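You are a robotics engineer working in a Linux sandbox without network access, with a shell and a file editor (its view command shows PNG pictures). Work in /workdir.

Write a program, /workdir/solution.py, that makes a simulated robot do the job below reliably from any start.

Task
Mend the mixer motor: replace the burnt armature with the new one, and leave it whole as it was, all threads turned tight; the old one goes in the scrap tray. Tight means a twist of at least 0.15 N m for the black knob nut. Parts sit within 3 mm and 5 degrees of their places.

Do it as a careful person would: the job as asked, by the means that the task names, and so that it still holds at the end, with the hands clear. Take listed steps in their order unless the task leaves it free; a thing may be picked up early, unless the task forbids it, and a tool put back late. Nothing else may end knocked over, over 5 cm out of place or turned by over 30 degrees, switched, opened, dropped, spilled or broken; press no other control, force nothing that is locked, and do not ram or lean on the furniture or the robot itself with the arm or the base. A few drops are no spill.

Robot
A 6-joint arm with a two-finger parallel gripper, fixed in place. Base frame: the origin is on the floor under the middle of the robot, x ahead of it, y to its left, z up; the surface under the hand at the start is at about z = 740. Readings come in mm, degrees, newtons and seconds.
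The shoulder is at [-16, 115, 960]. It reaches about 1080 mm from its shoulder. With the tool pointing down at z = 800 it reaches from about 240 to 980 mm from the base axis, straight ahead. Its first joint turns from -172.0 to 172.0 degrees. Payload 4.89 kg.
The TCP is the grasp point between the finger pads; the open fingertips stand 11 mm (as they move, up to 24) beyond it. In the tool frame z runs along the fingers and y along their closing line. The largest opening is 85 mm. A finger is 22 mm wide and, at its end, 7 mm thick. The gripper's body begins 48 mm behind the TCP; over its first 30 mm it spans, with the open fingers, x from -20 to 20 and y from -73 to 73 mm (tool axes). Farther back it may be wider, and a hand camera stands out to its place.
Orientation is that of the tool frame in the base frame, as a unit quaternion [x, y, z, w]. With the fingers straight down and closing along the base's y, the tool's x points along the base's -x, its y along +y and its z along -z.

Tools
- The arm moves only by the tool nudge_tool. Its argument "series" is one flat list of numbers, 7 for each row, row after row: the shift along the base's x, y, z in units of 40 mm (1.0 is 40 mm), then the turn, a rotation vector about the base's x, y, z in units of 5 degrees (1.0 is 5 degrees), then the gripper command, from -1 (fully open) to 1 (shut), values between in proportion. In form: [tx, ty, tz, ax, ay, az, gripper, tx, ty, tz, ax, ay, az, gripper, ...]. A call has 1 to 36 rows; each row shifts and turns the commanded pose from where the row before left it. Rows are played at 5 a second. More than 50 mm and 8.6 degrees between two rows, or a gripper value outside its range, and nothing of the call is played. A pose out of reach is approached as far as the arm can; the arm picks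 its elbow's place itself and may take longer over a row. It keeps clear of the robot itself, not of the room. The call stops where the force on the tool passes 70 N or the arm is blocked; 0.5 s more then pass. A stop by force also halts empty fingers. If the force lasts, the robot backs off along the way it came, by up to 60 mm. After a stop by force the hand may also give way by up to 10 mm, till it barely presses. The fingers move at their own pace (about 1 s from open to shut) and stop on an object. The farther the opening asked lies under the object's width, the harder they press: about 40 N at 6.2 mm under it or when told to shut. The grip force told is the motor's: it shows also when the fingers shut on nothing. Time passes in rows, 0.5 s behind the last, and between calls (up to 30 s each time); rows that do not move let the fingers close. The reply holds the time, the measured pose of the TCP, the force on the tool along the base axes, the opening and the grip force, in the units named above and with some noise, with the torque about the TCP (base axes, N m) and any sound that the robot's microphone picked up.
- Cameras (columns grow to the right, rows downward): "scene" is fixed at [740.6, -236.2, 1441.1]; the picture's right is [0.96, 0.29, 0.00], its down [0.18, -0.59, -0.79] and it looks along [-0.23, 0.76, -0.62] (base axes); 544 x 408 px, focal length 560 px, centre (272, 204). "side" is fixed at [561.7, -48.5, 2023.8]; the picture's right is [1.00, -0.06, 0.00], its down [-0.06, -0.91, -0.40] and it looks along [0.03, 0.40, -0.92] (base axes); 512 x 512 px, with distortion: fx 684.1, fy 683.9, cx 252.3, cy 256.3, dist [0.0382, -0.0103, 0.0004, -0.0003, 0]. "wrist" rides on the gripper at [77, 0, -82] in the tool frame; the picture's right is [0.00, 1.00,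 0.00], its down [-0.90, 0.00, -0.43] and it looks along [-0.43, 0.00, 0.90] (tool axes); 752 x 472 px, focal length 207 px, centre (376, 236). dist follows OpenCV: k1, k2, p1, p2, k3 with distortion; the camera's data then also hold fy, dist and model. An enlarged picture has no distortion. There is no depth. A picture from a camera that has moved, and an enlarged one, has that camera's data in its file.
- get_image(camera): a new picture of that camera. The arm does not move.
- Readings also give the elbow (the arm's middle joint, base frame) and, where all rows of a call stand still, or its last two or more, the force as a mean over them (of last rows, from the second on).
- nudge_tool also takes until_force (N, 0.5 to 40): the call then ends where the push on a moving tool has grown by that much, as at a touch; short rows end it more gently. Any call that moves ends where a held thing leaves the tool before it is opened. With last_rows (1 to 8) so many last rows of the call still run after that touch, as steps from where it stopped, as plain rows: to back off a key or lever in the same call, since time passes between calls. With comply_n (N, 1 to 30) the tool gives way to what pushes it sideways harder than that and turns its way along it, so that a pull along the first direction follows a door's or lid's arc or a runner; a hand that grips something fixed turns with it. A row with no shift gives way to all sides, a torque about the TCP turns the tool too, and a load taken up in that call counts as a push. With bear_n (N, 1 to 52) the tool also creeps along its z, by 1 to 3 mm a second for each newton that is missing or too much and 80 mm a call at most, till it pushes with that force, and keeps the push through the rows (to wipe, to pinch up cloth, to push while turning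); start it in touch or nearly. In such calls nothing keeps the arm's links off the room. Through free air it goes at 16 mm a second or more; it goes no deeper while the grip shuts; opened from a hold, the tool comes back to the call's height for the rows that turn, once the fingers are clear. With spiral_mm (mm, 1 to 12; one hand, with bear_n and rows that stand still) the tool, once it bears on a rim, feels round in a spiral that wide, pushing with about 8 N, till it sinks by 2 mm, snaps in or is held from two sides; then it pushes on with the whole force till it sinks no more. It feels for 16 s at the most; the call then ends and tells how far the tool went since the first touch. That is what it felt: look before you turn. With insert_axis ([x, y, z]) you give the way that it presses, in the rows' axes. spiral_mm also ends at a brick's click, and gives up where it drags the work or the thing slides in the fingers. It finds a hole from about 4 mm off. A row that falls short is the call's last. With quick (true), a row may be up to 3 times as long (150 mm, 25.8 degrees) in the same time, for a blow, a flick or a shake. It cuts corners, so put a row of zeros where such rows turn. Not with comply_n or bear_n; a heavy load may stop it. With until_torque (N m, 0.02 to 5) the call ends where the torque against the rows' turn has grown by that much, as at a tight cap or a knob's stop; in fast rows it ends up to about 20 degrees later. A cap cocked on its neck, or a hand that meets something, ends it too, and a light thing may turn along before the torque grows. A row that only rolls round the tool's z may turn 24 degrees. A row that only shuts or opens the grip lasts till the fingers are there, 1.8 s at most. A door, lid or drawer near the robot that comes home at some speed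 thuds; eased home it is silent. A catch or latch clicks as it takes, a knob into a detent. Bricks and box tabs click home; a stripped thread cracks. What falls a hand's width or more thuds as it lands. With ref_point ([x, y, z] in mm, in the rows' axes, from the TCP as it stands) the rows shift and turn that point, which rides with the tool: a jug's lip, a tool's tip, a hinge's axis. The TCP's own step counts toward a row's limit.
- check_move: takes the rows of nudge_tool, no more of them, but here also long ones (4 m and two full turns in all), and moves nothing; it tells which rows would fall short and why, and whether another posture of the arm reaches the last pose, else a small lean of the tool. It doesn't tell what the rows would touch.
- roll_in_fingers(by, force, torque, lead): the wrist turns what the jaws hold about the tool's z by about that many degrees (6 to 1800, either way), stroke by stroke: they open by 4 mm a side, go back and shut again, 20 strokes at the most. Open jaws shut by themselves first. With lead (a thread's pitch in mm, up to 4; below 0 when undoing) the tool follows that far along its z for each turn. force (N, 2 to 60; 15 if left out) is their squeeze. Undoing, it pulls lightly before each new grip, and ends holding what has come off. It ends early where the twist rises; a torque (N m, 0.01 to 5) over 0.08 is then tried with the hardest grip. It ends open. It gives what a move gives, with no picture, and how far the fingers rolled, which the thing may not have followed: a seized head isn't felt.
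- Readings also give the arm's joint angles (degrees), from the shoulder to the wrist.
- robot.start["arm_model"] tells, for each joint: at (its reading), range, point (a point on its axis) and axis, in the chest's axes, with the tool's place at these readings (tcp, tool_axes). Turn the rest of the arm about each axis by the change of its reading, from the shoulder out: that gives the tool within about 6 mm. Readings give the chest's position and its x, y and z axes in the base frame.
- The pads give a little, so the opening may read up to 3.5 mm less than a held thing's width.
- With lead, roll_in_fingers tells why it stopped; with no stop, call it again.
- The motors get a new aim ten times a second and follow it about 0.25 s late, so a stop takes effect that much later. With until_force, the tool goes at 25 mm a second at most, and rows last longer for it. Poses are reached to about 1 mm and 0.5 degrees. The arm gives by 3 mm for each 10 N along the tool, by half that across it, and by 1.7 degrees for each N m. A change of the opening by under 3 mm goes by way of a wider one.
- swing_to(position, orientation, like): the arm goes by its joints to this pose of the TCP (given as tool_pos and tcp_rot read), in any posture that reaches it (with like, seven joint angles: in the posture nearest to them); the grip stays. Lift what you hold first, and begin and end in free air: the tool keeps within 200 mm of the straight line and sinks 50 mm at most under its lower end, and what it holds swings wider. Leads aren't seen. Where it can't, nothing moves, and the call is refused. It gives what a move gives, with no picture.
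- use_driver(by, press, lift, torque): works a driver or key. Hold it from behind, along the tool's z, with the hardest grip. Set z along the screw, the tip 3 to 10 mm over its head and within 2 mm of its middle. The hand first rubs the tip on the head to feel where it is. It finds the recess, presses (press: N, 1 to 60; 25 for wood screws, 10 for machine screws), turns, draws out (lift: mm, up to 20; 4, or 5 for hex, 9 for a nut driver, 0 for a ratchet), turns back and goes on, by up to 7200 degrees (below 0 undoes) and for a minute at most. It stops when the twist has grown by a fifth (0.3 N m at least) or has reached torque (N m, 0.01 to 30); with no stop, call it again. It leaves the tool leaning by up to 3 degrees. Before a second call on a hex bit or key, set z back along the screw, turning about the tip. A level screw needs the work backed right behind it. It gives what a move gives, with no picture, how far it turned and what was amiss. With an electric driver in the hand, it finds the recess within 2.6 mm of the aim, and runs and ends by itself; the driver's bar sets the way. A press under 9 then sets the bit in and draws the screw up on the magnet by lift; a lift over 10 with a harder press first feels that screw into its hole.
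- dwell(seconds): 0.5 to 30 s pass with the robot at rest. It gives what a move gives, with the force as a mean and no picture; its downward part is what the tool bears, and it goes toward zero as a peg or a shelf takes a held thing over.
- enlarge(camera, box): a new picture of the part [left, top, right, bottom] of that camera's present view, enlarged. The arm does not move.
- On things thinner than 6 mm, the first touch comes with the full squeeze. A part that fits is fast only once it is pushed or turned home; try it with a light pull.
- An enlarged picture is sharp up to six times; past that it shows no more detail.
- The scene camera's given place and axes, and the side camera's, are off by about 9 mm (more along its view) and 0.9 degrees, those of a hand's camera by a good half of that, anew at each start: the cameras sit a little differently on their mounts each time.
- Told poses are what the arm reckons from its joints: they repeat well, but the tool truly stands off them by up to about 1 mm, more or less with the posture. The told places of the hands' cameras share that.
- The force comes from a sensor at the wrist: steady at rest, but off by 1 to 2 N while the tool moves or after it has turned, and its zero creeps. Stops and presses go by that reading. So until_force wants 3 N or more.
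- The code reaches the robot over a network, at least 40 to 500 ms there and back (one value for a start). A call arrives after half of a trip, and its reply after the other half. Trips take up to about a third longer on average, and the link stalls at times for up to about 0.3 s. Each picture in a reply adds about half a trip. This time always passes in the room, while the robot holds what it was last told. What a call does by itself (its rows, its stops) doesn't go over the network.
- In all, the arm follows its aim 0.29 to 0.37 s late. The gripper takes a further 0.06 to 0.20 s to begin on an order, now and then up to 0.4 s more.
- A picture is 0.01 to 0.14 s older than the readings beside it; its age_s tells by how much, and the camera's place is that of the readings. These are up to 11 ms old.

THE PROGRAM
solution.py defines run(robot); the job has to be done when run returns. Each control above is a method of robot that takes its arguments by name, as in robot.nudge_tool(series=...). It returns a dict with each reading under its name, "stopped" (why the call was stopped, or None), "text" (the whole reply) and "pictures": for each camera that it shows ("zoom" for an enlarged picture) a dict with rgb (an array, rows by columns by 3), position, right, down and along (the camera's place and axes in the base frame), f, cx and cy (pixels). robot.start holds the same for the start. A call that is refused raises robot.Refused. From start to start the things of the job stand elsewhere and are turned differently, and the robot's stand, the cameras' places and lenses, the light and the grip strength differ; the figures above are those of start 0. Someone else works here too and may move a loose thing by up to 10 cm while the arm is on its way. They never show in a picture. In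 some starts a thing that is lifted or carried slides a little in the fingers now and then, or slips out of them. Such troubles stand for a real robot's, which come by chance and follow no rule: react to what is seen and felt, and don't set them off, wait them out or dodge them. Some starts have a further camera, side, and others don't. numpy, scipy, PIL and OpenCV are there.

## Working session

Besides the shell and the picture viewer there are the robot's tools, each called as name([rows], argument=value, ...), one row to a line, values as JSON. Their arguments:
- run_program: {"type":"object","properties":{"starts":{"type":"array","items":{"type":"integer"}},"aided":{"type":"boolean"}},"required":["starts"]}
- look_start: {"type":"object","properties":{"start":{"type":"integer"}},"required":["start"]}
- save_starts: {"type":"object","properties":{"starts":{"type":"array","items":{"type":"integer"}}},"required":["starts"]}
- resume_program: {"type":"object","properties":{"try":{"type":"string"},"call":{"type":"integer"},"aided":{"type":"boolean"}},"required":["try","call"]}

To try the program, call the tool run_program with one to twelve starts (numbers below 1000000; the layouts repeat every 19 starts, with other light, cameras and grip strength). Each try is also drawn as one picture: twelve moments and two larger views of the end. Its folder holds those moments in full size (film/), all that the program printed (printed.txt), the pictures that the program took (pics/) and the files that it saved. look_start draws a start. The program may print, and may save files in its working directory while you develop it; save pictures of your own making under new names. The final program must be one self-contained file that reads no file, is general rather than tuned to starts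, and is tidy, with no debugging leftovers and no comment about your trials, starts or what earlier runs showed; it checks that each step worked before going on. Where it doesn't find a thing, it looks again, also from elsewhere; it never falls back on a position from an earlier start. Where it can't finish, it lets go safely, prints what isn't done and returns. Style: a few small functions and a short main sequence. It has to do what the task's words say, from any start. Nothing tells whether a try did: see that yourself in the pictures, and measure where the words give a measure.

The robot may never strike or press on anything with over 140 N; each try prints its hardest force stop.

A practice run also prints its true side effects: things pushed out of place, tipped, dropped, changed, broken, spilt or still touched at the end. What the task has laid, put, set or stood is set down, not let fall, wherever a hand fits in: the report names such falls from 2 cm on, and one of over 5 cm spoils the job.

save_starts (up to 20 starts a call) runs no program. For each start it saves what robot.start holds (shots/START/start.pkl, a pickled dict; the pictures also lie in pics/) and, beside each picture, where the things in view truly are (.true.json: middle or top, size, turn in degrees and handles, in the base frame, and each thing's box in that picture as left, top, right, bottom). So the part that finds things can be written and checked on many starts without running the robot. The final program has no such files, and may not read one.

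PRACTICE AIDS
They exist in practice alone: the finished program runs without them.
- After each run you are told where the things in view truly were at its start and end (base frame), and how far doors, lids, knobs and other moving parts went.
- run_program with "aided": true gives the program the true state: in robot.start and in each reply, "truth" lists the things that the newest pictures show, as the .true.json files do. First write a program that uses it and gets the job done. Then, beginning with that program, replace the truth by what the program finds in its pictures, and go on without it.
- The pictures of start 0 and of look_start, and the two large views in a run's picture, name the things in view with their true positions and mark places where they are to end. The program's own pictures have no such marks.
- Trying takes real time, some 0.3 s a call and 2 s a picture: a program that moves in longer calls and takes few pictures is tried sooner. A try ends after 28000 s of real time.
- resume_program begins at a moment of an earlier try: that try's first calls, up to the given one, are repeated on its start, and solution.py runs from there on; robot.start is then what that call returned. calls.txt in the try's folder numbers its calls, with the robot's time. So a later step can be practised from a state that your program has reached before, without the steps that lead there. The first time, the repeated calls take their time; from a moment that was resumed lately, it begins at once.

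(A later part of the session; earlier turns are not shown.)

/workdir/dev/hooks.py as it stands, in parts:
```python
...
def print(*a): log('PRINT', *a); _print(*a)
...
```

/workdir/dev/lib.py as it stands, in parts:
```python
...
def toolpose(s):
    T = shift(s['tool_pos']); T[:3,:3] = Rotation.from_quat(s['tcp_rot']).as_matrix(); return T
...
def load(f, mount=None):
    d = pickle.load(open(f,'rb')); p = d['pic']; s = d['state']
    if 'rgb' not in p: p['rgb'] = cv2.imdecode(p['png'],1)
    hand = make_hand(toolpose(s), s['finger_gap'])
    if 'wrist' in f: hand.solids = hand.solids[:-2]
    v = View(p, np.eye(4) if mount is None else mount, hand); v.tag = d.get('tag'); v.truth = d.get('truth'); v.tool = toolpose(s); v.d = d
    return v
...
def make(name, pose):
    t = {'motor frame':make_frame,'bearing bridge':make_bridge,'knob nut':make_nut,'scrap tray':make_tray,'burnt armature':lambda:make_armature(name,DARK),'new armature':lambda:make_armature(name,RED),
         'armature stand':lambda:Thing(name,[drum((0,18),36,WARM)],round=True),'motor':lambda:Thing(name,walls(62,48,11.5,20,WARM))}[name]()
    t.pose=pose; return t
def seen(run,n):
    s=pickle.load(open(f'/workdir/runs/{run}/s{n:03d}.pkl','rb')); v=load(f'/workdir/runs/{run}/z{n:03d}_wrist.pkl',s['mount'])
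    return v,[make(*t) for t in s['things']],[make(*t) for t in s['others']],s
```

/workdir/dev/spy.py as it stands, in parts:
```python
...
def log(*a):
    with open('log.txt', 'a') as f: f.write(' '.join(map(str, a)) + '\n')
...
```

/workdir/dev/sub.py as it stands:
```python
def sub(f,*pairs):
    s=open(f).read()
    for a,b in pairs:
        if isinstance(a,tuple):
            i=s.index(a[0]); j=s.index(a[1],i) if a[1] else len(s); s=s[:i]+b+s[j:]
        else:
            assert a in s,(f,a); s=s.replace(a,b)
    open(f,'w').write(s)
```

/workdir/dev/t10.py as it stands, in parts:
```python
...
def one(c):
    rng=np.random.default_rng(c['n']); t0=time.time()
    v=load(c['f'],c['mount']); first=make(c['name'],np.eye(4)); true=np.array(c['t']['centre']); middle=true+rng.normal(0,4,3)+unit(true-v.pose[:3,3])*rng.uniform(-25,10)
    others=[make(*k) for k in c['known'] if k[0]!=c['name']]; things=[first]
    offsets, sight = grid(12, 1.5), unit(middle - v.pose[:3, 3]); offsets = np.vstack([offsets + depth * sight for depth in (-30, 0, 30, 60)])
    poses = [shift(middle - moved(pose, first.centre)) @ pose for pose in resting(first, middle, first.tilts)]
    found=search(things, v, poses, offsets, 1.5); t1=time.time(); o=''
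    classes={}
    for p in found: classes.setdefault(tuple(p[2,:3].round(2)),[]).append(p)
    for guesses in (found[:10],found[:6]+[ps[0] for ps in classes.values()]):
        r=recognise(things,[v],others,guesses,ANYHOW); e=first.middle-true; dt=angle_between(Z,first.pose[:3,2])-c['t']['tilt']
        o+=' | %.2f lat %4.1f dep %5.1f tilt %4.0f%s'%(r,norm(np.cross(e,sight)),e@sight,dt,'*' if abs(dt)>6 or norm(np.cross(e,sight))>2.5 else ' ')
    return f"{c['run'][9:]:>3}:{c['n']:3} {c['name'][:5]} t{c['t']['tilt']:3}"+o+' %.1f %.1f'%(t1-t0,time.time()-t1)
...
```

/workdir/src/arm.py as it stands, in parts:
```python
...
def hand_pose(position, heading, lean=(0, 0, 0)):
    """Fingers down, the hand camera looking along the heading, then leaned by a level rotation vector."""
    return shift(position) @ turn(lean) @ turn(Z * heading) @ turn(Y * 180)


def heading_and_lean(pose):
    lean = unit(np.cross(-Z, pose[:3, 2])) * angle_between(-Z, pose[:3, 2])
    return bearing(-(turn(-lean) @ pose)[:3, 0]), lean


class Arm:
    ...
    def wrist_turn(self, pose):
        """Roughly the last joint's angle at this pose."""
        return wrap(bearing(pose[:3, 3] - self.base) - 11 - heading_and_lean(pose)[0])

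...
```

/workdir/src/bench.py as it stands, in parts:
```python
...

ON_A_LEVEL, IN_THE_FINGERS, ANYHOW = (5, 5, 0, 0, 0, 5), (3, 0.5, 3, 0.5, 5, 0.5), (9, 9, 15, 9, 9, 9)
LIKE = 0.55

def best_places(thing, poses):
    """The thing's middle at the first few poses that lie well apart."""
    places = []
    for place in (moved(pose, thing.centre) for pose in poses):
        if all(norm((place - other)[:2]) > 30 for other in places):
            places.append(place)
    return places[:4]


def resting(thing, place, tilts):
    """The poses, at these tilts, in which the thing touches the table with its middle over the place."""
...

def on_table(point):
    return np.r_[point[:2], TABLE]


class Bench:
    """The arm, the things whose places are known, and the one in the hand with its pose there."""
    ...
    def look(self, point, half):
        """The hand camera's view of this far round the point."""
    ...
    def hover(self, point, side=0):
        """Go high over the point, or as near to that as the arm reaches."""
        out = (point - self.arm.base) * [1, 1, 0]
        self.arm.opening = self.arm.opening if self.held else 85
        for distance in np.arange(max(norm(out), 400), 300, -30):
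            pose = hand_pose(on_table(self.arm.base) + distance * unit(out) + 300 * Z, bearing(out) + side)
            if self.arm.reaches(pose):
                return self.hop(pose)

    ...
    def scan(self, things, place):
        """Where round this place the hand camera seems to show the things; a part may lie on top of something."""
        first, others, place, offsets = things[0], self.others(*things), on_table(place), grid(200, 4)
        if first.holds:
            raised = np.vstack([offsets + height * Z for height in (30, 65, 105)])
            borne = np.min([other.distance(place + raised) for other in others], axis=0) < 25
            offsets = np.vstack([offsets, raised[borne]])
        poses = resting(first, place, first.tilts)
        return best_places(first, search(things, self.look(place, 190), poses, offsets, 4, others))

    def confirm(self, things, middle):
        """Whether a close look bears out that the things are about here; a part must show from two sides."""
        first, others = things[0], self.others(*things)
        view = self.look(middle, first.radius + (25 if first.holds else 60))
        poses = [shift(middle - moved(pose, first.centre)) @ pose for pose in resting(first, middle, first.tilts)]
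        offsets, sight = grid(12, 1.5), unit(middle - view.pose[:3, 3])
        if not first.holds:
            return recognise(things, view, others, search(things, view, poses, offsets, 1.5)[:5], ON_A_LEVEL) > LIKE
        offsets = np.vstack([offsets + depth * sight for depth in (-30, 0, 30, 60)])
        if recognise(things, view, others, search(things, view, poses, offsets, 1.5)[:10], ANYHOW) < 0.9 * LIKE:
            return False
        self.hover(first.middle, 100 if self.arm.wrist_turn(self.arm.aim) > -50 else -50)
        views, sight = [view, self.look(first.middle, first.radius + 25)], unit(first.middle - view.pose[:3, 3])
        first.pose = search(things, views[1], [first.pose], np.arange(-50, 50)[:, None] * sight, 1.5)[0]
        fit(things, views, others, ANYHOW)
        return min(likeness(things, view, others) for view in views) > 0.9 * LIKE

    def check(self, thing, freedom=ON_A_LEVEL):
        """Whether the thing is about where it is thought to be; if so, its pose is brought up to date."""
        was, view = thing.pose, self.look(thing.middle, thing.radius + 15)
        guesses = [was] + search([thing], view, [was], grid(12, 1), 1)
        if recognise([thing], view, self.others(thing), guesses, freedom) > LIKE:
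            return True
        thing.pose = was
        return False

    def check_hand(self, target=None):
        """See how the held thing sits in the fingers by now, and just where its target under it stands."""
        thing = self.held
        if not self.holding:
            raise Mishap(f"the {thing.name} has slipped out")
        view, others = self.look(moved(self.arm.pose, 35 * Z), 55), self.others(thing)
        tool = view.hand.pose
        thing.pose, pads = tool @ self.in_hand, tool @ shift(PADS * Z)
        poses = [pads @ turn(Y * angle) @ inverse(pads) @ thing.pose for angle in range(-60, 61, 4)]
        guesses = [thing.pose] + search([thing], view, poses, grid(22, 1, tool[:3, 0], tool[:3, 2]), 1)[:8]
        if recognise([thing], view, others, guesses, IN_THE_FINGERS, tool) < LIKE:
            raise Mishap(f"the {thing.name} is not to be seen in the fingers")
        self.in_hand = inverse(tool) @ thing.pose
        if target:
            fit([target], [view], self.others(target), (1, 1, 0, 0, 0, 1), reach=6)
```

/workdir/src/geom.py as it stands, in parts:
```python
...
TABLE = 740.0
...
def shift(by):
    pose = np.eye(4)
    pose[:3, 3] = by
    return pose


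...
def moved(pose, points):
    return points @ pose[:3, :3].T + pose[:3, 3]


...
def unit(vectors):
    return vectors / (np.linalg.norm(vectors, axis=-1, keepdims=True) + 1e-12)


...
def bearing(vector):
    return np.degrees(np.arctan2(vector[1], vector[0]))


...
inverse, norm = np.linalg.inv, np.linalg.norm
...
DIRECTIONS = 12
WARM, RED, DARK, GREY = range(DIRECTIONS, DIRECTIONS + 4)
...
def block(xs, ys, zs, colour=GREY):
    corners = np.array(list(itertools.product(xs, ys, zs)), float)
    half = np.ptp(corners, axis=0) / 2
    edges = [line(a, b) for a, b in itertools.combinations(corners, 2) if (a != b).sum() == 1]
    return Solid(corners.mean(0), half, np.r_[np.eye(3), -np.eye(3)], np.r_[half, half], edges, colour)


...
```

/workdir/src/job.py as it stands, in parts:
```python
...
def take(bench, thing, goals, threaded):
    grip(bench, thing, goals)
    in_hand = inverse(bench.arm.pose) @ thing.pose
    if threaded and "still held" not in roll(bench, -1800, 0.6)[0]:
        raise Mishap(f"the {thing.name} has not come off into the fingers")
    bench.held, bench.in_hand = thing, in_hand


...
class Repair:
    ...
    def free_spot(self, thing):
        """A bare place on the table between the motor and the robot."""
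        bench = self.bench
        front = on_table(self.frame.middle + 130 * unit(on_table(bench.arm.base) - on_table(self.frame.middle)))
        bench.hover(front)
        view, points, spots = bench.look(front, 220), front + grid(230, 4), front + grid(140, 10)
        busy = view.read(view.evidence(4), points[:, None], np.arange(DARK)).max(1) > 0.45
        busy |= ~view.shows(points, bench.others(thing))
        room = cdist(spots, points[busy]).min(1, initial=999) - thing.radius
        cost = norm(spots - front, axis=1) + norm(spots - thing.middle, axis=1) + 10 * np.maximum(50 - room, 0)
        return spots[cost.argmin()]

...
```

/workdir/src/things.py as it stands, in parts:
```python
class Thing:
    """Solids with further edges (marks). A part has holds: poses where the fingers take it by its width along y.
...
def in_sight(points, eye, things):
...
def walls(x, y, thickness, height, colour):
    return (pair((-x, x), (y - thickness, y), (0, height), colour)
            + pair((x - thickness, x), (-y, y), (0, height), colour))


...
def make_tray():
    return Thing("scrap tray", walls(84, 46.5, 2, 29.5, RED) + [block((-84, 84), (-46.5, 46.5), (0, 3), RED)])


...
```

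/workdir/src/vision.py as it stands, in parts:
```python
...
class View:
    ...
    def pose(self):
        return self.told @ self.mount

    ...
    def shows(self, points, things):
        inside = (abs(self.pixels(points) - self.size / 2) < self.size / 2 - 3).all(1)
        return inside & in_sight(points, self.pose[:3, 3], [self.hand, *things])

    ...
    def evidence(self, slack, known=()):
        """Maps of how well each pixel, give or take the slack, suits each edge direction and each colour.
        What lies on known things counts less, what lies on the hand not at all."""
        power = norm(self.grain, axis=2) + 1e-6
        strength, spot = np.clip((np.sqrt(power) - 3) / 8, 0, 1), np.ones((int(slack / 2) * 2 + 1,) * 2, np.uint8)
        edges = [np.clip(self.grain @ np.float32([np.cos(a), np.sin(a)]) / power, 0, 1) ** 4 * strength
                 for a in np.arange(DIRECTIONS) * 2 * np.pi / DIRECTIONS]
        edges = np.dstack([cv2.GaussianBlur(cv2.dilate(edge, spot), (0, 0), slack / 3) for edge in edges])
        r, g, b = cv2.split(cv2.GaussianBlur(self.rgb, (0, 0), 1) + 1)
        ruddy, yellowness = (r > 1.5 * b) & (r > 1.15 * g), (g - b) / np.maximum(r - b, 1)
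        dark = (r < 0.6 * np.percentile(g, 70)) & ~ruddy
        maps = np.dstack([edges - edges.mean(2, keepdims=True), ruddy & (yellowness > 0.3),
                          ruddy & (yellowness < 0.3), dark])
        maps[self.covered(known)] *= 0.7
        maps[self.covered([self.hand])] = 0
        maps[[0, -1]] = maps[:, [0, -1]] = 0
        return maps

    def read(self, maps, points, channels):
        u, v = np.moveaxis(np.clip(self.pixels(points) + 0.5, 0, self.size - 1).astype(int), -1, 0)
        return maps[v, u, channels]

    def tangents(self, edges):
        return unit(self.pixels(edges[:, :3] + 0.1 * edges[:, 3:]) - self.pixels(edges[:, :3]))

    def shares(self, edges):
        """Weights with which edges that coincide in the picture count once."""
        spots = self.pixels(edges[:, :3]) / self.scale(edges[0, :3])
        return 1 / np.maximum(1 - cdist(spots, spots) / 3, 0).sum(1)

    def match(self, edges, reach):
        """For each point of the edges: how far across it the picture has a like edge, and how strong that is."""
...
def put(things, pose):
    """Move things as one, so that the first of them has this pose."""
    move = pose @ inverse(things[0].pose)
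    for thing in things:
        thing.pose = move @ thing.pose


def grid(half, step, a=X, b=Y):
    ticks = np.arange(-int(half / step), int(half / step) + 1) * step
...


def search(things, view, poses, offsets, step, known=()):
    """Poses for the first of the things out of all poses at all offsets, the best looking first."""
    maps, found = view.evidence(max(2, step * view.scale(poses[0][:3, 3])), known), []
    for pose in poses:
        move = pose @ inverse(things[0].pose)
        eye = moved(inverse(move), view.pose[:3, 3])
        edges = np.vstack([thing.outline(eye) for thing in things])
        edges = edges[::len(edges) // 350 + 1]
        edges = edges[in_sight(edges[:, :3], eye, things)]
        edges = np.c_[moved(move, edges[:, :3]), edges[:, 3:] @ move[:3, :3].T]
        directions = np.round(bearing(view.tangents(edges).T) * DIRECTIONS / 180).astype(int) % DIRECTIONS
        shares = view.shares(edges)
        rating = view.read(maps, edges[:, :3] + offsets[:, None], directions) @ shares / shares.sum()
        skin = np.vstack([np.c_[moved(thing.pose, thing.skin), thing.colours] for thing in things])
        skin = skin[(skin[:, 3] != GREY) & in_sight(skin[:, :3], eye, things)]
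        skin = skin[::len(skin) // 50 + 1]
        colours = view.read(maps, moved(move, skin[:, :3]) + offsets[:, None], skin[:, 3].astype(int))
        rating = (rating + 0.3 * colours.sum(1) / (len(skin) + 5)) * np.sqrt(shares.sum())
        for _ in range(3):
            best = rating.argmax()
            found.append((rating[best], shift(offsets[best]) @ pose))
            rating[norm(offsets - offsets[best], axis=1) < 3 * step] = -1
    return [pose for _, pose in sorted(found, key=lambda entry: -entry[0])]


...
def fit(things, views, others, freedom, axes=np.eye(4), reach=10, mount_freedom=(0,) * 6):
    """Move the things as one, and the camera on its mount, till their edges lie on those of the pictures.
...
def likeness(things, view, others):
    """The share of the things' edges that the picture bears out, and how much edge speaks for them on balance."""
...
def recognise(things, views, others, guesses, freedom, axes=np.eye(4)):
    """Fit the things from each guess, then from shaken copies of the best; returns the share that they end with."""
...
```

View /tmp/b.png

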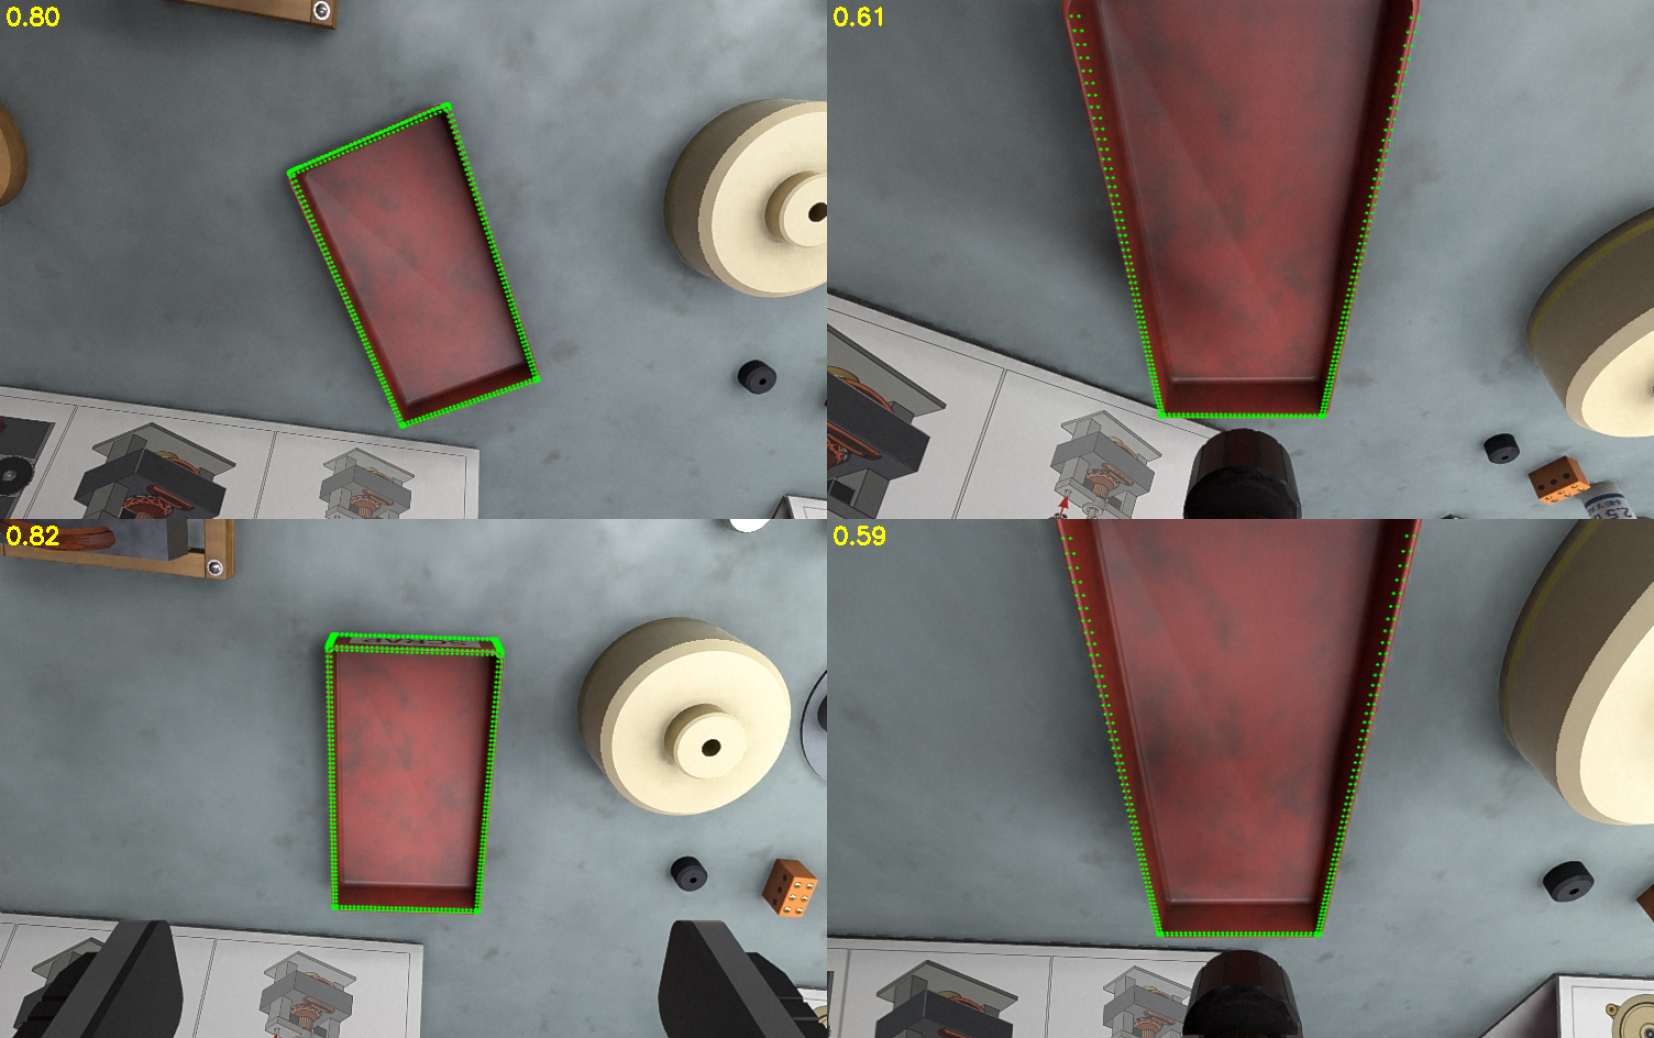

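```bash
cd /workdir && export OMP_NUM_THREADS=1 OPENBLAS_NUM_THREADS=1; cat > /tmp/t.py <<'E'
exec(open('/workdir/dev/lib.py').read()); import re
cases=[]
for f in sorted(glob.glob('/workdir/runs/015_*/log.txt')):
    run=f.split('/')[-2]
    ns=[int(m[1]) for l in open(f) if (m:=re.match(r'\s+SEE (\d+) scrap tray',l))][:3]
    for k,n in enumerate(ns): v,th,ot,s=seen(run,n); del v.rgb; cases.append((k,v,th[0].pose,ot))
for x,y,t,h in ((84,46.5,2,29.5),(85,47.5,2,30),(85,47.5,3,30),(85,47.5,2.5,29.5),(84.7,47.2,2.3,29.7),(85,47.5,3,29.3),(85,47.5,.3,29.5)):
    o=[[],[],[]]
    for k,v,p,ot in cases:
        T=Thing("scrap tray", walls(x,y,t,h, RED) + [block((-x, x), (-y, y), (0, 3), RED)],pose=p); fit([T],[v],ot,ON_A_LEVEL,reach=8); o[k].append(likeness([T],v,ot)[0])
    print(x,y,t,h,[(np.mean(a).round(2).item(),np.min(a).round(2).item()) for a in o])
E
python /tmp/t.py
```

```text
84 46.5 2 29.5 [(0.7, 0.31), (0.85, 0.78), (0.71, 0.59)]
85 47.5 2 30 [(0.62, 0.32), (0.84, 0.66), (0.81, 0.73)]
85 47.5 3 30 [(0.6, 0.3), (0.77, 0.59), (0.56, 0.35)]
85 47.5 2.5 29.5 [(0.62, 0.3), (0.82, 0.65), (0.68, 0.54)]
84.7 47.2 2.3 29.7 [(0.65, 0.32), (0.84, 0.74), (0.68, 0.52)]
85 47.5 3 29.3 [(0.61, 0.3), (0.75, 0.59), (0.59, 0.49)]
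85 47.5 0.3 29.5 [(0.58, 0.28), (0.79, 0.57), (0.78, 0.7)]
```

```bash
cd /workdir && export OMP_NUM_THREADS=1 OPENBLAS_NUM_THREADS=1; sed -i 's/walls(84, 46.5, 2, 29.5, RED) + \[block((-84, 84), (-46.5, 46.5), (0, 3), RED)\]/walls(85, 47.5, 2, 30, RED) + [block((-85, 85), (-47.5, 47.5), (0, 3), RED)]/' src/things.py; cat > dev/t11.py <<'E'
exec(open('/workdir/dev/lib.py').read()); import re
for f in sorted(glob.glob('/workdir/runs/01[45]_*/log.txt')):
    run=f.split('/')[-2]; o=''
    for l in open(f):
        if 'CAL' in l: o+=l[:11]; break
        if m:=re.match(r'\s+SEE (\d+) (\D+) (\S+)',l):
            o+=f' | {m[2][:5]} {m[3]}'
            for fr in (ON_A_LEVEL,(5,5,6,0,0,5)):
                v,th,ot,s=seen(run,int(m[1])); v.mount=np.eye(4); t0=time.time(); o+=' %.2f'%recognise(th,[v],ot,[th[0].pose],fr)
            o+=' z%4.1f %.1fs'%(th[0].pose[2,3]-740,time.time()-t0)
    print(run[9:],o)
E
python dev/t11.py
```

```text
0  | scrap 0.20 0.27 0.28 z-2.1 0.6s | scrap 0.88 0.82 0.91 z-3.7 0.5s | armat 0.05 0.08 0.08 z 2.0 0.7s | armat 0.86 0.87 0.93 z-3.6 0.8s | motor 0.22 0.20 0.21 z-6.9 3.2s | motor 0.75 0.79 0.90 z-4.9 3.1s   CAL 0.84
1  | scrap 0.80 0.69 0.92 z-10.1 0.6s | armat 0.85 0.83 0.88 z-5.5 0.8s | motor 0.60 0.66 0.86 z-6.8 3.0s   CAL 0.83
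13  | scrap 0.72 0.87 0.88 z-1.2 0.5s | armat 0.90 0.91 0.92 z-1.1 0.7s | motor 0.87 0.90 0.90 z-1.7 2.9s   CAL 0.86
8  | scrap 0.72 0.62 0.83 z-8.6 0.5s | armat 0.21 0.17 0.17 z 0.0 0.7s | armat 0.74 0.81 0.91 z-6.0 0.7s | motor 0.66 0.73 0.87 z-5.6 2.9s   CAL 0.82
1  | scrap 0.81 0.71 0.93 z-10.4 0.6s | armat 0.86 0.83 0.90 z-5.1 0.7s | motor 0.62 0.67 0.86 z-6.7 3.6s   CAL 0.84
10  | scrap 0.22 0.51 0.89 z-10.2 0.7s | scrap 0.77 0.66 0.89 z-8.4 0.7s | armat 0.16 0.17 0.16 z 6.9 0.9s | armat 0.86 0.87 0.92 z-4.0 1.0s | motor 0.36 0.47 0.89 z-3.9 3.7s | motor 0.73 0.76 0.88 z-4.1 3.7s   CAL 0.84
14  | scrap 0.82 0.70 0.88 z-6.9 0.7s | armat 0.74 0.75 0.91 z-7.7 1.1s | motor 0.61 0.63 0.90 z-8.0 3.9s   CAL 0.86
15  | scrap 0.40 0.52 0.69 z-3.4 0.6s | scrap 0.72 0.84 0.87 z 1.7 0.6s | armat 0.17 0.15 0.13 z-8.7 0.9s | armat 0.88 0.90 0.92 z 3.1 0.9s | motor 0.36 0.72 0.87 z 2.9 3.9s | motor 0.79 0.83 0.86 z 2.9 3.9s   CAL 0.83
16  | scrap 0.48 0.85 0.86 z-0.3 0.7s | scrap 0.77 0.85 0.82 z 1.0 0.7s | armat 0.18 0.20 0.19 z 4.1 1.0s | armat 0.92 0.94 0.94 z 0.4 1.0s | motor 0.26 0.29 0.31 z11.5 3.8s | motor 0.89 0.90 0.90 z 0.7 3.8s   CAL 0.85
18  | scrap 0.80 0.72 0.86 z-5.0 0.7s | armat 0.80 0.83 0.92 z-5.8 0.9s | motor 0.69 0.72 0.87 z-6.3 3.9s   CAL 0.82
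21  | scrap 0.72 0.75 0.93 z-10.4 0.7s | armat 0.36 0.85 0.93 z-6.1 1.0s | armat 0.87 0.87 0.92 z-6.0 0.9s | motor 0.30 0.45 0.46 z-6.6 3.6s | motor 0.68 0.71 0.90 z-6.6 3.8s   CAL 0.85
22  | scrap 0.73 0.90 0.93 z 4.2 0.6s | armat 0.90 0.91 0.94 z 5.2 1.0s | motor 0.41 0.79 0.91 z 5.3 3.6s | motor 0.74 0.77 0.92 z 4.9 3.7s   CAL 0.85
23  | scrap 0.57 0.49 0.60 z-10.8 0.6s | armat 0.35 0.69 0.91 z-10.2 0.9s | armat 0.76 0.73 0.90 z-9.9 0.9s | motor 0.37 0.58 0.91 z-9.6 3.8s | motor 0.53 0.57 0.90 z-9.7 4.0s | motor 0.24 0.30 0.33 z-4.1 4.0s | motor 0.15 0.14 0.19 z-9.4 4.3s | motor 0.16 0.21 0.22 z-9.3 3.9s | motor 0.54 0.58 0.88 z-10.4 4.0s | motor 0.58 0.59 0.88 z-10.1 4.0s   CAL 0.86
24  | scrap 0.65 0.71 0.88 z-12.6 0.9s | armat 0.19 0.23 0.23 z 4.3 1.1s | armat 0.83 0.77 0.92 z-8.3 1.1s | motor 0.30 0.41 0.47 z-7.9 4.0s | motor 0.55 0.60 0.89 z-8.8 3.9s   CAL 0.85
25  | scrap 0.82 0.82 0.85 z-1.7 0.7s | armat 0.44 0.88 0.89 z 3.1 0.9s | armat 0.84 0.88 0.90 z 3.5 0.9s | motor 0.85 0.87 0.90 z 3.1 3.7s   CAL 0.85
7  | scrap 0.70 0.68 0.87 z-15.8 0.7s | armat 0.41 0.69 0.92 z-9.9 0.9s | armat 0.73 0.68 0.89 z-9.7 1.0s | motor 0.34 0.46 0.52 z-9.0 3.8s | motor 0.58 0.60 0.89 z-9.8 3.8s   CAL 0.84
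```

```bash
cd /workdir && cat > /tmp/e.py <<'E'
exec(open('/workdir/dev/sub.py').read())
sub('src/bench.py',
(('ON_A_LEVEL, IN_THE','def best_places'),
'''ON_A_LEVEL, AT_ANY_HEIGHT = (5, 5, 0, 0, 0, 5), (5, 5, 6, 0, 0, 5)
IN_THE_FINGERS, ANYHOW = (3, 0.5, 3, 0.5, 5, 0.5), (9, 9, 15, 12, 12, 12)
LIKE = 0.55


'''),
('''        for distance in np.arange(max(norm(out), 400), 300, -30):
            pose = hand_pose(on_table(self.arm.base) + distance * unit(out) + 300 * Z, bearing(out) + side)
''','''        for distance in np.arange(max(norm(out), 450), 300, -30):
            pose = hand_pose(on_table(self.arm.base) + distance * unit(out) + 300 * Z, bearing(out) + side) @ shift(50 * X)
'''),
(('    def confirm(','    def check_hand'),
'''    def confirm(self, things, middle):
        """Whether a close look bears out that the things are about here; a part must show from two sides."""
        first, others = things[0], self.others(*things)
        view = self.look(middle, first.radius + (35 if first.holds else 60))
        if not first.holds:
            guesses = search(things, view, resting(first, middle, first.tilts), grid(40, 2), 2)[:5]
            share = recognise(things, [view], others, guesses, AT_ANY_HEIGHT)
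            put(things, shift((TABLE - first.pose[2, 3]) * Z) @ first.pose)
            return share > 1.2 * LIKE
        if recognise(things, [view], others, guess_poses(first, view, middle), ANYHOW) < 0.9 * LIKE:
            return False
        self.hover(first.middle, 100 if self.arm.wrist_turn(self.arm.aim) > -50 else -50)
        second, sight = self.look(first.middle, first.radius + 35), unit(first.middle - view.pose[:3, 3])
        guesses = search(things, second, [first.pose], np.arange(-50, 50)[:, None] * sight, 1.5)[:1]
        guesses += guess_poses(first, second, moved(guesses[0], first.centre), depths=[0])
        return (recognise(things, [view, second], others, guesses, ANYHOW) > LIKE
                and moved(first.pose, first.skin)[:, 2].min() > TABLE - 4
                and all(norm(other.middle - first.middle) > 12 for other in others if other.holds))

    def check(self, thing, freedom=ON_A_LEVEL):
        """Whether the thing is about where it is thought to be; if so, its pose is brought up to date."""
        was, view = thing.pose, self.look(thing.middle, thing.radius + 15)
        guesses = [was] + search([thing], view, [was], grid(12, 1), 1)
        if recognise([thing], [view], self.others(thing), guesses, freedom) > LIKE:
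            return True
        thing.pose = was
        return False

'''),
('recognise([thing], view, others, guesses, IN_THE','recognise([thing], [view], others, guesses, IN_THE'),
('def on_table(','''def guess_poses(part, view, middle, depths=(-30, 0, 30, 60)):
    """The best looking poses of the part near the line of sight through the middle, and the best at each tilt."""
    offsets = np.vstack([grid(18, 2) + depth * unit(middle - view.pose[:3, 3]) for depth in depths])
    poses = [shift(middle - moved(pose, part.centre)) @ pose for pose in resting(part, middle, part.tilts)]
    found = search([part], view, poses, offsets, 2)
    return found[:8] + list({tuple(pose[2, :3].round(2)): pose for pose in reversed(found)}.values())


def on_table('''))
sub('dev/t10.py',(('    offsets, sight','        r=recognise'),'''    sight=unit(middle - v.pose[:3, 3]); gs=guess_poses(first,v,middle); t1=time.time(); o=''
    for guesses in [gs]:
'''))
E
python /tmp/e.py; export OMP_NUM_THREADS=1 OPENBLAS_NUM_THREADS=1; python dev/t10.py > /tmp/o.txt; wc -l /tmp/o.txt; grep "\*\| 0\.[0-6][0-9] lat" /tmp/o.txt
cat > dev/t12.py <<'E'
"""wide scans: rank of the true place"""
exec(open('/workdir/dev/lib.py').read()); cv2.setNumThreads(1)
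cases=[c for c in pickle.load(open('/tmp/cases.pkl','rb')) if c['wide'] and (len(sys.argv)<2 or c['run'][:3]>=sys.argv[1])]
from collections import Counter
seen_=set(); keep=[]; cnt=Counter()
for c in cases:
    v=pickle.load(open(c['f'],'rb'))['state']; key=(c['run'],c['name'],*np.round(np.array(c['t']['centre'])/10),round(heading_and_lean(toolpose(v))[0]/80))
    cl=(c['name'],round(c['t']['tilt'],-1),c['t']['centre'][2]>790)
    if key not in seen_ and cnt[cl]<14: seen_.add(key); keep.append(c); cnt[cl]+=1
def one(c):
    t0=time.time(); v=load(c['f'],c['mount']); first=make(c['name'],np.eye(4)); true=np.array(c['t']['centre'])
    b=Bench.__new__(Bench); b.held=None; b.things=[t for t in (make(*k) for k in c['known']) if t.name!=c['name'] or 'nut' in t.name and norm(t.middle-true)>15]; b.look=lambda *a:v
    if not v.shows(true[None]+0.,[])[0]: return
    ps=b.scan([first],c['centre']); sight=unit(true-v.pose[:3,3]); d=[norm(np.cross(p-true,sight)) for p in ps]
    rank=next((i for i,x in enumerate(d) if x<16),-1)
    return f"{c['run'][1:3]}/{c['run'][9:]}:{c['n']} {c['name'][:5]} t{c['t']['tilt']} z{true[2]:.0f} rank {rank} {np.round(d)} {time.time()-t0:.1f}"
from multiprocessing import Pool
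with Pool(2) as p: out=[l for l in p.imap(one,keep) if l]
print(len(out)); print('\n'.join(l for l in out if 'rank 0' not in l))
E
python dev/t12.py
```

```text
80 /tmp/o.txt
  0:305 new a t  0 | 0.36 lat  3.9 dep  19.9 tilt  109* 4.0 2.3
  1:129 beari t 92 | 0.90 lat  2.7 dep   7.4 tilt   -5* 3.7 2.2
  1:131 burnt t 98 | 0.67 lat  0.9 dep   5.2 tilt   -0  4.0 2.6
 13:153 burnt t 90 | 0.46 lat  1.0 dep  22.3 tilt   14* 3.7 2.2
  1:101 burnt t 90 | 0.60 lat  1.5 dep  -9.9 tilt  -12* 3.6 2.4
 10: 64 knob  t  0 | 1.00 lat  2.9 dep  15.2 tilt   17* 1.2 1.0
 10:124 burnt t 90 | 0.63 lat  1.1 dep   0.6 tilt   -0  3.9 2.4
 10:135 burnt t 90 | 0.59 lat  0.1 dep   6.9 tilt   14* 3.9 2.5
 14:108 burnt t 90 | 0.57 lat  1.7 dep   3.4 tilt   -2  3.7 2.6
 15: 67 knob  t180 | 0.91 lat  1.8 dep   1.3 tilt -176* 1.3 1.2
 16:236 burnt t 90 | 0.67 lat  1.6 dep   6.6 tilt   -8* 3.6 2.3
 16:271 burnt t 90 | 0.68 lat  0.5 dep   4.2 tilt   14* 3.5 2.5
 18:107 burnt t 90 | 0.54 lat  1.3 dep  -1.4 tilt   -0  3.8 2.3
 21:112 burnt t 90 | 0.67 lat  1.3 dep  -1.3 tilt    0  3.8 2.4
 21:119 burnt t 90 | 0.62 lat  1.6 dep   7.5 tilt    2  3.6 2.4
 21:121 burnt t 90 | 0.65 lat  0.5 dep  -5.7 tilt  -12* 3.7 2.5
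 24: 64 knob  t  0 | 1.00 lat  2.7 dep  12.6 tilt   17* 1.2 1.0
Still running in the background as job /tmp/bash_jobs.1000/9deee64fc51a (pid 3924).
```

```bash
cd /workdir; cat /tmp/bash_jobs.1000/9deee64fc51a/stdout | tail -n +19; cat /tmp/bash_jobs.1000/9deee64fc51a/stderr; top -bn1 | head -12; free -m
```

```text
top - 04:40:20 up  4:28,  0 users,  load average: 2.00, 2.00, 1.82
Tasks: 85 total, 3 running, 82 sleep, 0 d-sleep, 0 stopped, 0 zombie
%Cpu(s): 92.9 us,  7.1 sy,  0.0 ni,  0.0 id,  0.0 wa,  0.0 hi,  0.0 si,  0.0 st 
MiB Mem :   3984.7 total,   3334.2 free,    672.5 used,    204.0 buff/cache     
MiB Swap:      0.0 total,      0.0 free,      0.0 used.   3312.2 avail Mem 

  PID USER      PR  NI    VIRT    RES    SHR S  %CPU  %MEM     TIME+ COMMAND
 3939 agent     20   0  535012 236656  21880 R 100.0   5.8  16:16.44 python3.13
 3938 agent     20   0  457116 160812  21936 R  97.1   3.9  16:16.35 python3.13
    1 root      10 -10   65880  13696  10072 S   0.0   0.3   1:01.15 process_a+
    2 root      20   0       0      0      0 S   0.0   0.0   0:00.00 kthreadd
    3 root      20   0       0      0      0 S   0.0   0.0   0:00.00 pool_work+
               total        used        free      shared  buff/cache   available
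Mem:            3984         672        3334          13         204        3312
Swap:              0           0           0
```

```bash
cd /workdir; kill -- -$(cat /tmp/bash_jobs.1000/9deee64fc51a/pid); cat > /tmp/e.py <<'E'
exec(open('/workdir/dev/sub.py').read())
sub('src/vision.py',
(('    def read(self','    def tangents'),
'''    def read(self, maps, points, channels, offsets):
        """The maps' values at the points (columns) when these are shifted by each offset (rows)."""
        x, y, depth = (np.float32(moved(inverse(self.pose), points).T)[:, None]
                       + np.float32((offsets @ self.pose[:3, :3]).T)[:, :, None].copy())
        (width, height), (cx, cy), scale = self.size.tolist(), self.centre.tolist(), self.f / np.maximum(depth, 1)
        u = (x * scale + cx + 0.5).clip(0, width - 1).astype(np.int32)
        v = (y * scale + cy + 0.5).clip(0, height - 1).astype(np.int32)
        return maps.take((v * width + u) * maps.shape[2] + channels)

'''),
(('        edges = edges[::len(edges) // 350','        for _ in range(3):'),
'''        edges = edges[::len(edges) // 700 + 1]
        edges = edges[in_sight(edges[:, :3], eye, things)]
        edges = np.c_[moved(move, edges[:, :3]), edges[:, 3:] @ move[:3, :3].T]
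        lengths = np.cumsum(view.shares(edges))
        edges = edges[np.searchsorted(lengths, np.linspace(0, lengths[-1], 120))]
        directions = np.round(bearing(view.tangents(edges).T) * DIRECTIONS / 180).astype(int) % DIRECTIONS
        rating = view.read(maps, edges[:, :3], directions, offsets).mean(1)
        skin = coloured[in_sight(coloured[:, :3], eye, things)]
        colours = view.read(maps, moved(move, skin[:, :3]), skin[:, 3].astype(int), offsets)
        rating = (rating + 0.3 * colours.sum(1) / (len(skin) + 5)) * np.sqrt(lengths[-1])
'''),
('''    for pose in poses:
        move = pose''','''    coloured = np.vstack([np.c_[moved(thing.pose, thing.skin), thing.colours][thing.colours != GREY] for thing in things])
    coloured = coloured[::len(coloured) // 150 + 1]
    for pose in poses:
        move = pose'''))
sub('src/job.py',('view.read(view.evidence(4), points[:, None], np.arange(DARK))','view.read(view.evidence(4), np.zeros((1, 3)), np.arange(DARK), points)'))
E
python /tmp/e.py; export OMP_NUM_THREADS=1 OPENBLAS_NUM_THREADS=1; cat > /tmp/t.py <<'E'
exec(open('/workdir/dev/lib.py').read()); import cProfile,pstats
c=[c for c in pickle.load(open('/tmp/cases.pkl','rb')) if c['wide'] and 'burnt' in c['name'] and c['t']['tilt']==90][0]
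v=load(c['f'],c['mount']); first=make(c['name'],np.eye(4))
b=Bench.__new__(Bench); b.held=None; b.things=[t for t in (make(*k) for k in c['known']) if t.name!=c['name']]; b.look=lambda *a:v
print(type(v.f), v.evidence(3).dtype)
cProfile.run("print(b.scan([first],c['centre']),c['t'])",'/tmp/p'); pstats.Stats('/tmp/p').sort_stats('tottime').print_stats(6)
E
python /tmp/t.py | cut -c1-250
```

```text
<class 'float'> float32
[array([459.32, 494.93, 760.44]), array([635.32, 770.93, 760.44]), array([535.32, 462.93, 760.67]), array([643.32, 734.93, 788.11])] {'name': 'burnt armature', 'centre': [491.0, 638.0, 763.0], 'size': [41.0, 39.0, 114.0], 'yaw': -134.0, 'tilt': 90, '
Wed Dec 23 04:40:38 2026    /tmp/p

         505951 function calls (505939 primitive calls) in 5.107 seconds

   Ordered by: internal time
   List reduced from 224 to 6 due to restriction <6>

   ncalls  tottime  percall  cumtime  percall filename:lineno(function)
      422    1.808    0.004    3.775    0.009 <string>:64(read)
      422    1.791    0.004    1.791    0.004 {method 'take' of 'numpy.ndarray' objects}
    12845    0.425    0.000    0.425    0.000 {method 'reduce' of 'numpy.ufunc' objects}
     2954    0.141    0.000    0.249    0.000 <string>:97(hides)
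        1    0.088    0.088    5.028    5.028 <string>:108(search)
```

```bash
cd /workdir; export OMP_NUM_THREADS=1 OPENBLAS_NUM_THREADS=1; sed -i 's/return places\[:4\]/return places[:6]/' src/bench.py; time python dev/t12.py
```

```text
100
14/0:15 beari t0 z837 rank -1 [97. 73. 38. 52. 56. 91.] 6.9
14/0:15 knob  t0 z858 rank -1 [ 86. 122. 102.  65. 104.  66.] 3.4
14/0:15 burnt t0 z807 rank 1 [ 63.   9.  26.  61.  46. 112.] 5.7
14/0:75 beari t0 z837 rank -1 [80. 63. 71. 32. 57. 27.] 5.0
14/0:75 burnt t0 z807 rank -1 [61. 19. 55. 39. 40. 47.] 5.0
14/1:19 beari t0 z837 rank 4 [79. 68. 95. 65. 14. 69.] 5.1
14/1:19 knob  t0 z858 rank 2 [ 92.  78.   6.   3. 106.  77.] 2.6
14/1:19 burnt t0 z807 rank -1 [62. 61. 69. 30. 33. 70.] 4.8
14/1:128 burnt t98 z759 rank -1 [ 24.  23.  17. 131. 162. 135.] 5.6
14/13:19 beari t0 z837 rank -1 [80. 64. 66. 48. 16. 48.] 5.1
14/13:19 burnt t0 z807 rank -1 [62. 46. 39. 65. 32. 40.] 5.3
14/13:130 new a t0 z803 rank 5 [186. 144. 168. 111. 154.   4.] 6.2
14/8:21 beari t0 z837 rank -1 [ 71.  66. 108.  52.  21.  62.] 5.0
14/8:21 burnt t0 z807 rank -1 [60. 62. 36. 50. 40. 37.] 5.1
14/8:189 new a t0 z807 rank 1 [163.   2. 194. 149.  33. 136.] 5.1
15/1:19 beari t0 z837 rank 4 [79. 64. 84. 65. 14. 52.] 5.0
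15/1:19 knob  t0 z858 rank 2 [ 90.  79.   7.   4. 139.  59.] 2.4
15/1:19 burnt t0 z807 rank -1 [62. 33. 69. 29. 62. 70.] 4.9
15/1:62 knob  t0 z750 rank 1 [ 75.   5. 159. 101. 151. 185.] 2.5
15/1:104 burnt t90 z763 rank -1 [147. 196. 179. 176. 187. 210.] 5.8
15/1:119 new a t0 z803 rank 1 [203.   1. 207. 162. 147. 237.] 6.4
15/1:151 burnt t90 z763 rank -1 [188. 198. 176. 191. 185. 163.] 5.7
15/1:198 burnt t90 z763 rank 2 [198. 196.   2. 175. 195. 136.] 5.5
15/10:15 beari t0 z837 rank -1 [ 58.  38.  64. 102.  96.  32.] 6.4
15/10:15 burnt t0 z807 rank -1 [ 47.  61.  52. 177.  16.  39.] 5.9
15/10:127 burnt t90 z763 rank -1 [169.  20. 148. 192. 179. 158.] 6.3
15/14:19 beari t0 z837 rank -1 [79. 19. 72. 65. 79. 51.] 5.3
15/14:19 burnt t0 z807 rank -1 [60. 56. 51. 63. 29. 39.] 5.6
15/15:15 beari t0 z837 rank -1 [50. 27. 88. 69. 27. 31.] 7.2
15/15:15 burnt t0 z807 rank 3 [ 59.  45.  43.  11.  75. 117.] 7.4
15/15:64 burnt t0 z807 rank 5 [ 35. 119.  22.  38.  55.   8.] 6.0
15/15:150 new a t0 z803 rank -1 [198. 148. 182. 167. 211. 206.] 7.0
15/15:150 burnt t90 z763 rank -1 [189.  49. 176. 173. 152.  22.] 6.9
15/15:157 burnt t90 z763 rank -1 [182. 195. 160. 168.  22. 153.] 6.5
15/15:165 new a t0 z803 rank 2 [208. 164.   2. 212. 183. 169.] 7.4
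15/16:15 beari t0 z837 rank -1 [125.  97. 199. 156.  62. 159.] 6.4
15/16:15 burnt t0 z807 rank -1 [ 73. 191.  44. 104. 147.  64.] 6.7
15/16:112 burnt t90 z763 rank -1 [ 22.  88. 127.  48.  68.  52.] 5.3
15/16:161 burnt t90 z763 rank -1 [ 78.  23. 175. 123.  93.  74.] 5.3
15/16:241 burnt t90 z763 rank -1 [ 64.  31. 177. 104.  91.  18.] 5.4
15/18:19 beari t0 z837 rank -1 [18. 68. 66. 60. 72. 82.] 5.4
15/18:19 burnt t0 z807 rank -1 [60. 58. 61. 27. 38. 38.] 5.4
15/21:23 beari t0 z837 rank -1 [80. 20. 65. 66. 51. 48.] 5.3
15/21:23 burnt t0 z807 rank -1 [59. 33. 62. 41. 20. 42.] 5.1
15/22:21 beari t0 z837 rank -1 [64. 16. 55. 63. 54. 25.] 5.4
15/22:21 burnt t0 z807 rank -1 [62. 57. 33. 36. 32. 39.] 4.9
15/22:81 new a t0 z803 rank 1 [176.  11. 155. 144. 128. 158.] 6.1
15/23:15 beari t0 z837 rank -1 [ 23.  28.  27.  64. 243.  52.] 5.8
15/23:119 beari t0 z753 rank 1 [260.   1. 249.  90.  81. 223.] 4.6
15/23:137 beari t0 z753 rank 1 [254.   5. 275. 232. 311.  26.] 5.5
15/23:172 beari t0 z753 rank 1 [180.   1. 102. 131. 155. 129.] 4.7
15/24:61 knob  t90 z752 rank 1 [118.   2.  65. 101. 160. 110.] 2.7
15/25:66 knob  t58 z751 rank 1 [120.   1. 117. 156.  81. 178.] 2.8
real	3m52.518s
user	7m35.137s
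sys	0m3.587s
```

```bash
cd /workdir; cat > /tmp/e.py <<'E'
exec(open('/workdir/dev/sub.py').read())
sub('src/vision.py',
('ruddy & (yellowness < 0.3), dark])','ruddy & (yellowness < 0.3), dark, -np.float32(ruddy)])'),
('''    coloured = np.vstack([np.c_[moved(thing.pose, thing.skin), thing.colours][thing.colours != GREY] for thing in things])
    coloured = coloured[::len(coloured) // 150 + 1]
''','''    skin = np.vstack([np.c_[moved(thing.pose, thing.skin), thing.colours] for thing in things])
    skin, nearness = skin[::len(skin) // 200 + 1], np.interp(norm(offsets[:, :2], axis=1), [60, 200], [1, 0.8])
'''),
(('        skin = coloured[','        for _ in range(3):'),
'''        spots = skin[in_sight(skin[:, :3], eye, things)]
        colours = spots[:, 3].astype(int)
        rating += view.read(maps, moved(move, spots[:, :3]), colours, offsets) @ (0.3 / (np.bincount(colours) + 5))[colours]
        rating *= np.sqrt(lengths[-1]) * nearness
'''))
sub('src/bench.py',('grid(18, 2)','grid(12 + 0.3 * part.radius, 2)'),
('''        poses = resting(first, place, first.tilts)
        return best_places(first, search(things, self.look(place, 190), poses, offsets, 4, others))''',
'''        poses, metal = resting(first, place, first.tilts), [other for other in others if GREY in other.colours]
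        return best_places(first, search(things, self.look(place, 190), poses, offsets, 4, metal))'''))
sub('dev/t12.py',("if c['wide'] and","if c['wide'] and c['n']>30 and"),('x<16','x<10+.3*first.radius'))
E
python /tmp/e.py; export OMP_NUM_THREADS=1 OPENBLAS_NUM_THREADS=1; time python dev/t12.py; cat dev/t1.py
```

```text
100
14/0:75 knob  t0 z858 rank 1 [179.   6.   5. 105.  83.  99.] 2.5
14/0:75 burnt t0 z807 rank -1 [ 63.  55.  44.  35.  29. 122.] 5.3
14/1:65 knob  t0 z858 rank 1 [173.   6.   4.  69.  64.] 2.2
14/1:65 burnt t0 z807 rank -1 [62. 52. 43. 45. 28. 34.] 5.6
14/13:65 beari t0 z837 rank 1 [ 65.  22.  59.  48.  57. 139.] 5.8
14/13:65 knob  t0 z858 rank 1 [178.   4.   6.  79.  75. 107.] 2.6
14/13:65 burnt t0 z807 rank -1 [ 42.  61. 131.  34.  30.  53.] 5.6
14/13:130 new a t0 z803 rank -1 [148.  89. 213. 120. 154. 183.] 6.3
14/8:68 beari t0 z837 rank 3 [65. 77. 71. 20. 45. 57.] 5.8
14/8:68 knob  t0 z750 rank 1 [156.   2. 181. 104. 109. 134.] 2.4
14/8:68 burnt t0 z807 rank -1 [60. 52. 44. 30. 31. 36.] 5.8
14/8:189 new a t0 z807 rank 5 [189. 141. 132. 126. 212.   6.] 5.3
15/1:42 knob  t0 z858 rank 1 [175.   7.   4.  96. 109. 128.] 2.5
15/1:42 burnt t0 z807 rank -1 [ 40.  62.  32. 128.  68.  48.] 5.4
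15/1:62 knob  t0 z750 rank 1 [ 82.   5. 124. 102. 141. 147.] 2.5
15/1:104 burnt t90 z763 rank 2 [164. 176.  15. 153. 174. 207.] 5.5
15/1:119 new a t0 z803 rank 1 [154.   1. 190. 157. 176. 232.] 6.4
15/1:151 burnt t90 z763 rank 2 [192. 177.   2. 161. 191. 162.] 6.2
15/1:166 new a t0 z803 rank 2 [174. 160.   2. 162. 178. 242.] 7.0
15/1:166 knob  t0 z750 rank 2 [ 77. 120.   5. 231. 221. 339.] 3.2
15/1:198 burnt t90 z763 rank 1 [194.   2. 162. 195. 177. 135.] 5.7
15/10:47 knob  t0 z858 rank 1 [158.   4.   6. 109.  80. 125.] 2.7
15/10:47 burnt t0 z807 rank -1 [ 61.  51.  41. 131.  30.  45.] 5.6
15/14:42 knob  t0 z858 rank 1 [153.   7.   3.  75.  45.] 2.5
15/14:42 burnt t0 z807 rank -1 [ 57.  47.  44.  29.  42. 123.] 5.7
15/15:47 knob  t0 z858 rank 1 [169.   5.   6.  75.  86.] 2.5
15/15:47 burnt t0 z807 rank -1 [ 40.  56. 121.  37.  52.  32.] 5.6
15/15:64 knob  t180 z750 rank 1 [102.   2.] 2.7
15/15:64 burnt t0 z807 rank -1 [127.  34.  35. 103.  48.  38.] 6.1
15/15:69 knob  t180 z750 rank 1 [ 90.   2. 122. 152.] 2.6
15/15:150 new a t0 z803 rank -1 [174. 215. 204. 172. 246. 146.] 7.1
15/15:150 burnt t90 z763 rank 2 [188. 162.   1. 178.  75. 128.] 7.0
15/15:165 new a t0 z803 rank 2 [210. 176.   2. 132. 114. 172.] 7.0
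15/15:165 burnt t90 z763 rank 1 [113.  20. 174. 137. 195. 144.] 7.3
15/16:47 beari t0 z837 rank 1 [ 60.  23.  56.  43.  37. 137.] 5.6
15/16:47 knob  t0 z858 rank 1 [171.   4.   6.  78.  92.  65.] 2.6
15/16:47 burnt t0 z807 rank -1 [ 65.  51.  42. 129.  32.  35.] 5.3
15/18:41 knob  t0 z858 rank 1 [170.   6.   4.  69.  77.  71.] 2.6
15/18:41 burnt t0 z807 rank -1 [ 62.  38.  48. 127.  46.  32.] 6.1
15/21:48 knob  t0 z858 rank 1 [176.   2.   4. 110.  70. 135.] 2.5
15/21:48 burnt t0 z807 rank -1 [ 57.  43.  31. 119.  33.  34.] 5.8
15/22:43 knob  t0 z858 rank 1 [172.   6.   4.  76. 105. 106.] 2.5
15/22:43 burnt t0 z807 rank -1 [ 62.  51.  40.  41. 124.  41.] 5.6
15/22:81 new a t0 z803 rank -1 [180. 188. 197. 134. 111. 117.] 6.0
15/23:53 knob  t0 z858 rank 1 [172.   4.   6. 109.  80. 135.] 2.6
15/23:53 burnt t0 z807 rank -1 [123.  30.  34.  62.  29.  36.] 6.2
15/23:137 beari t0 z753 rank 1 [253.   2. 255. 320. 266. 291.] 6.3
15/24:45 knob  t0 z858 rank 1 [162.   6.   4.  70.  94. 109.] 2.7
15/24:61 knob  t90 z752 rank 1 [129.   2.  60.  74. 160.] 2.8
15/24:83 knob  t90 z752 rank 1 [128.   3.   5. 111. 301. 284.] 2.9
15/25:66 knob  t58 z751 rank 1 [120.   3.  92.  81.] 3.1
15/25:71 knob  t58 z751 rank 1 [118.   2.  95. 161. 160. 195.] 2.9
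15/25:97 knob  t58 z751 rank 1 [112.   5. 112.  82. 284. 296.] 2.9
exec(open('/workdir/dev/lib.py').read())
for s in sorted(map(int,os.listdir('/workdir/shots'))):
    st=pickle.load(open(f'/workdir/shots/{s}/start.pkl','rb')); p=st['pictures']['scene']; tr=sum([json.load(open(f))['things'] for f in glob.glob(f'/workdir/shots/{s}/pics/*.true.json')],[])
    v=View(p,campose(p),np.eye(4),make_hand(toolpose(st),85)); C=v.pose
    c=C[:3,3]+C[:3,2]*(TABLE-C[2,3])/C[2,2]; out=[]; t0=time.time()
    for g,name,yaws in ((motor(),'bearing bridge',range(0,180,12)),(tray(),'mixer scrap',range(0,180,10)),(supply(),'new armature',[0])):
        r=search(g,v,[shift(c)@turn(Z*y) for y in yaws],grid(600,7),7)
        t=at(tr,name)[:2]
        bad=[a for a,b in r if norm(b[:2,3]-r[0][1][:2,3])>60]
        out.append(f'{(r[0][1][:2,3]-t).round()} {r[0][0]:.2f}/{bad[0] if bad else 0:.2f} d{norm(t-c[:2]):.0f}')
    print(s,*out,'%.1fs'%(time.time()-t0),sep=' | ')
real	4m2.477s
user	7m53.237s
sys	0m4.456s
```

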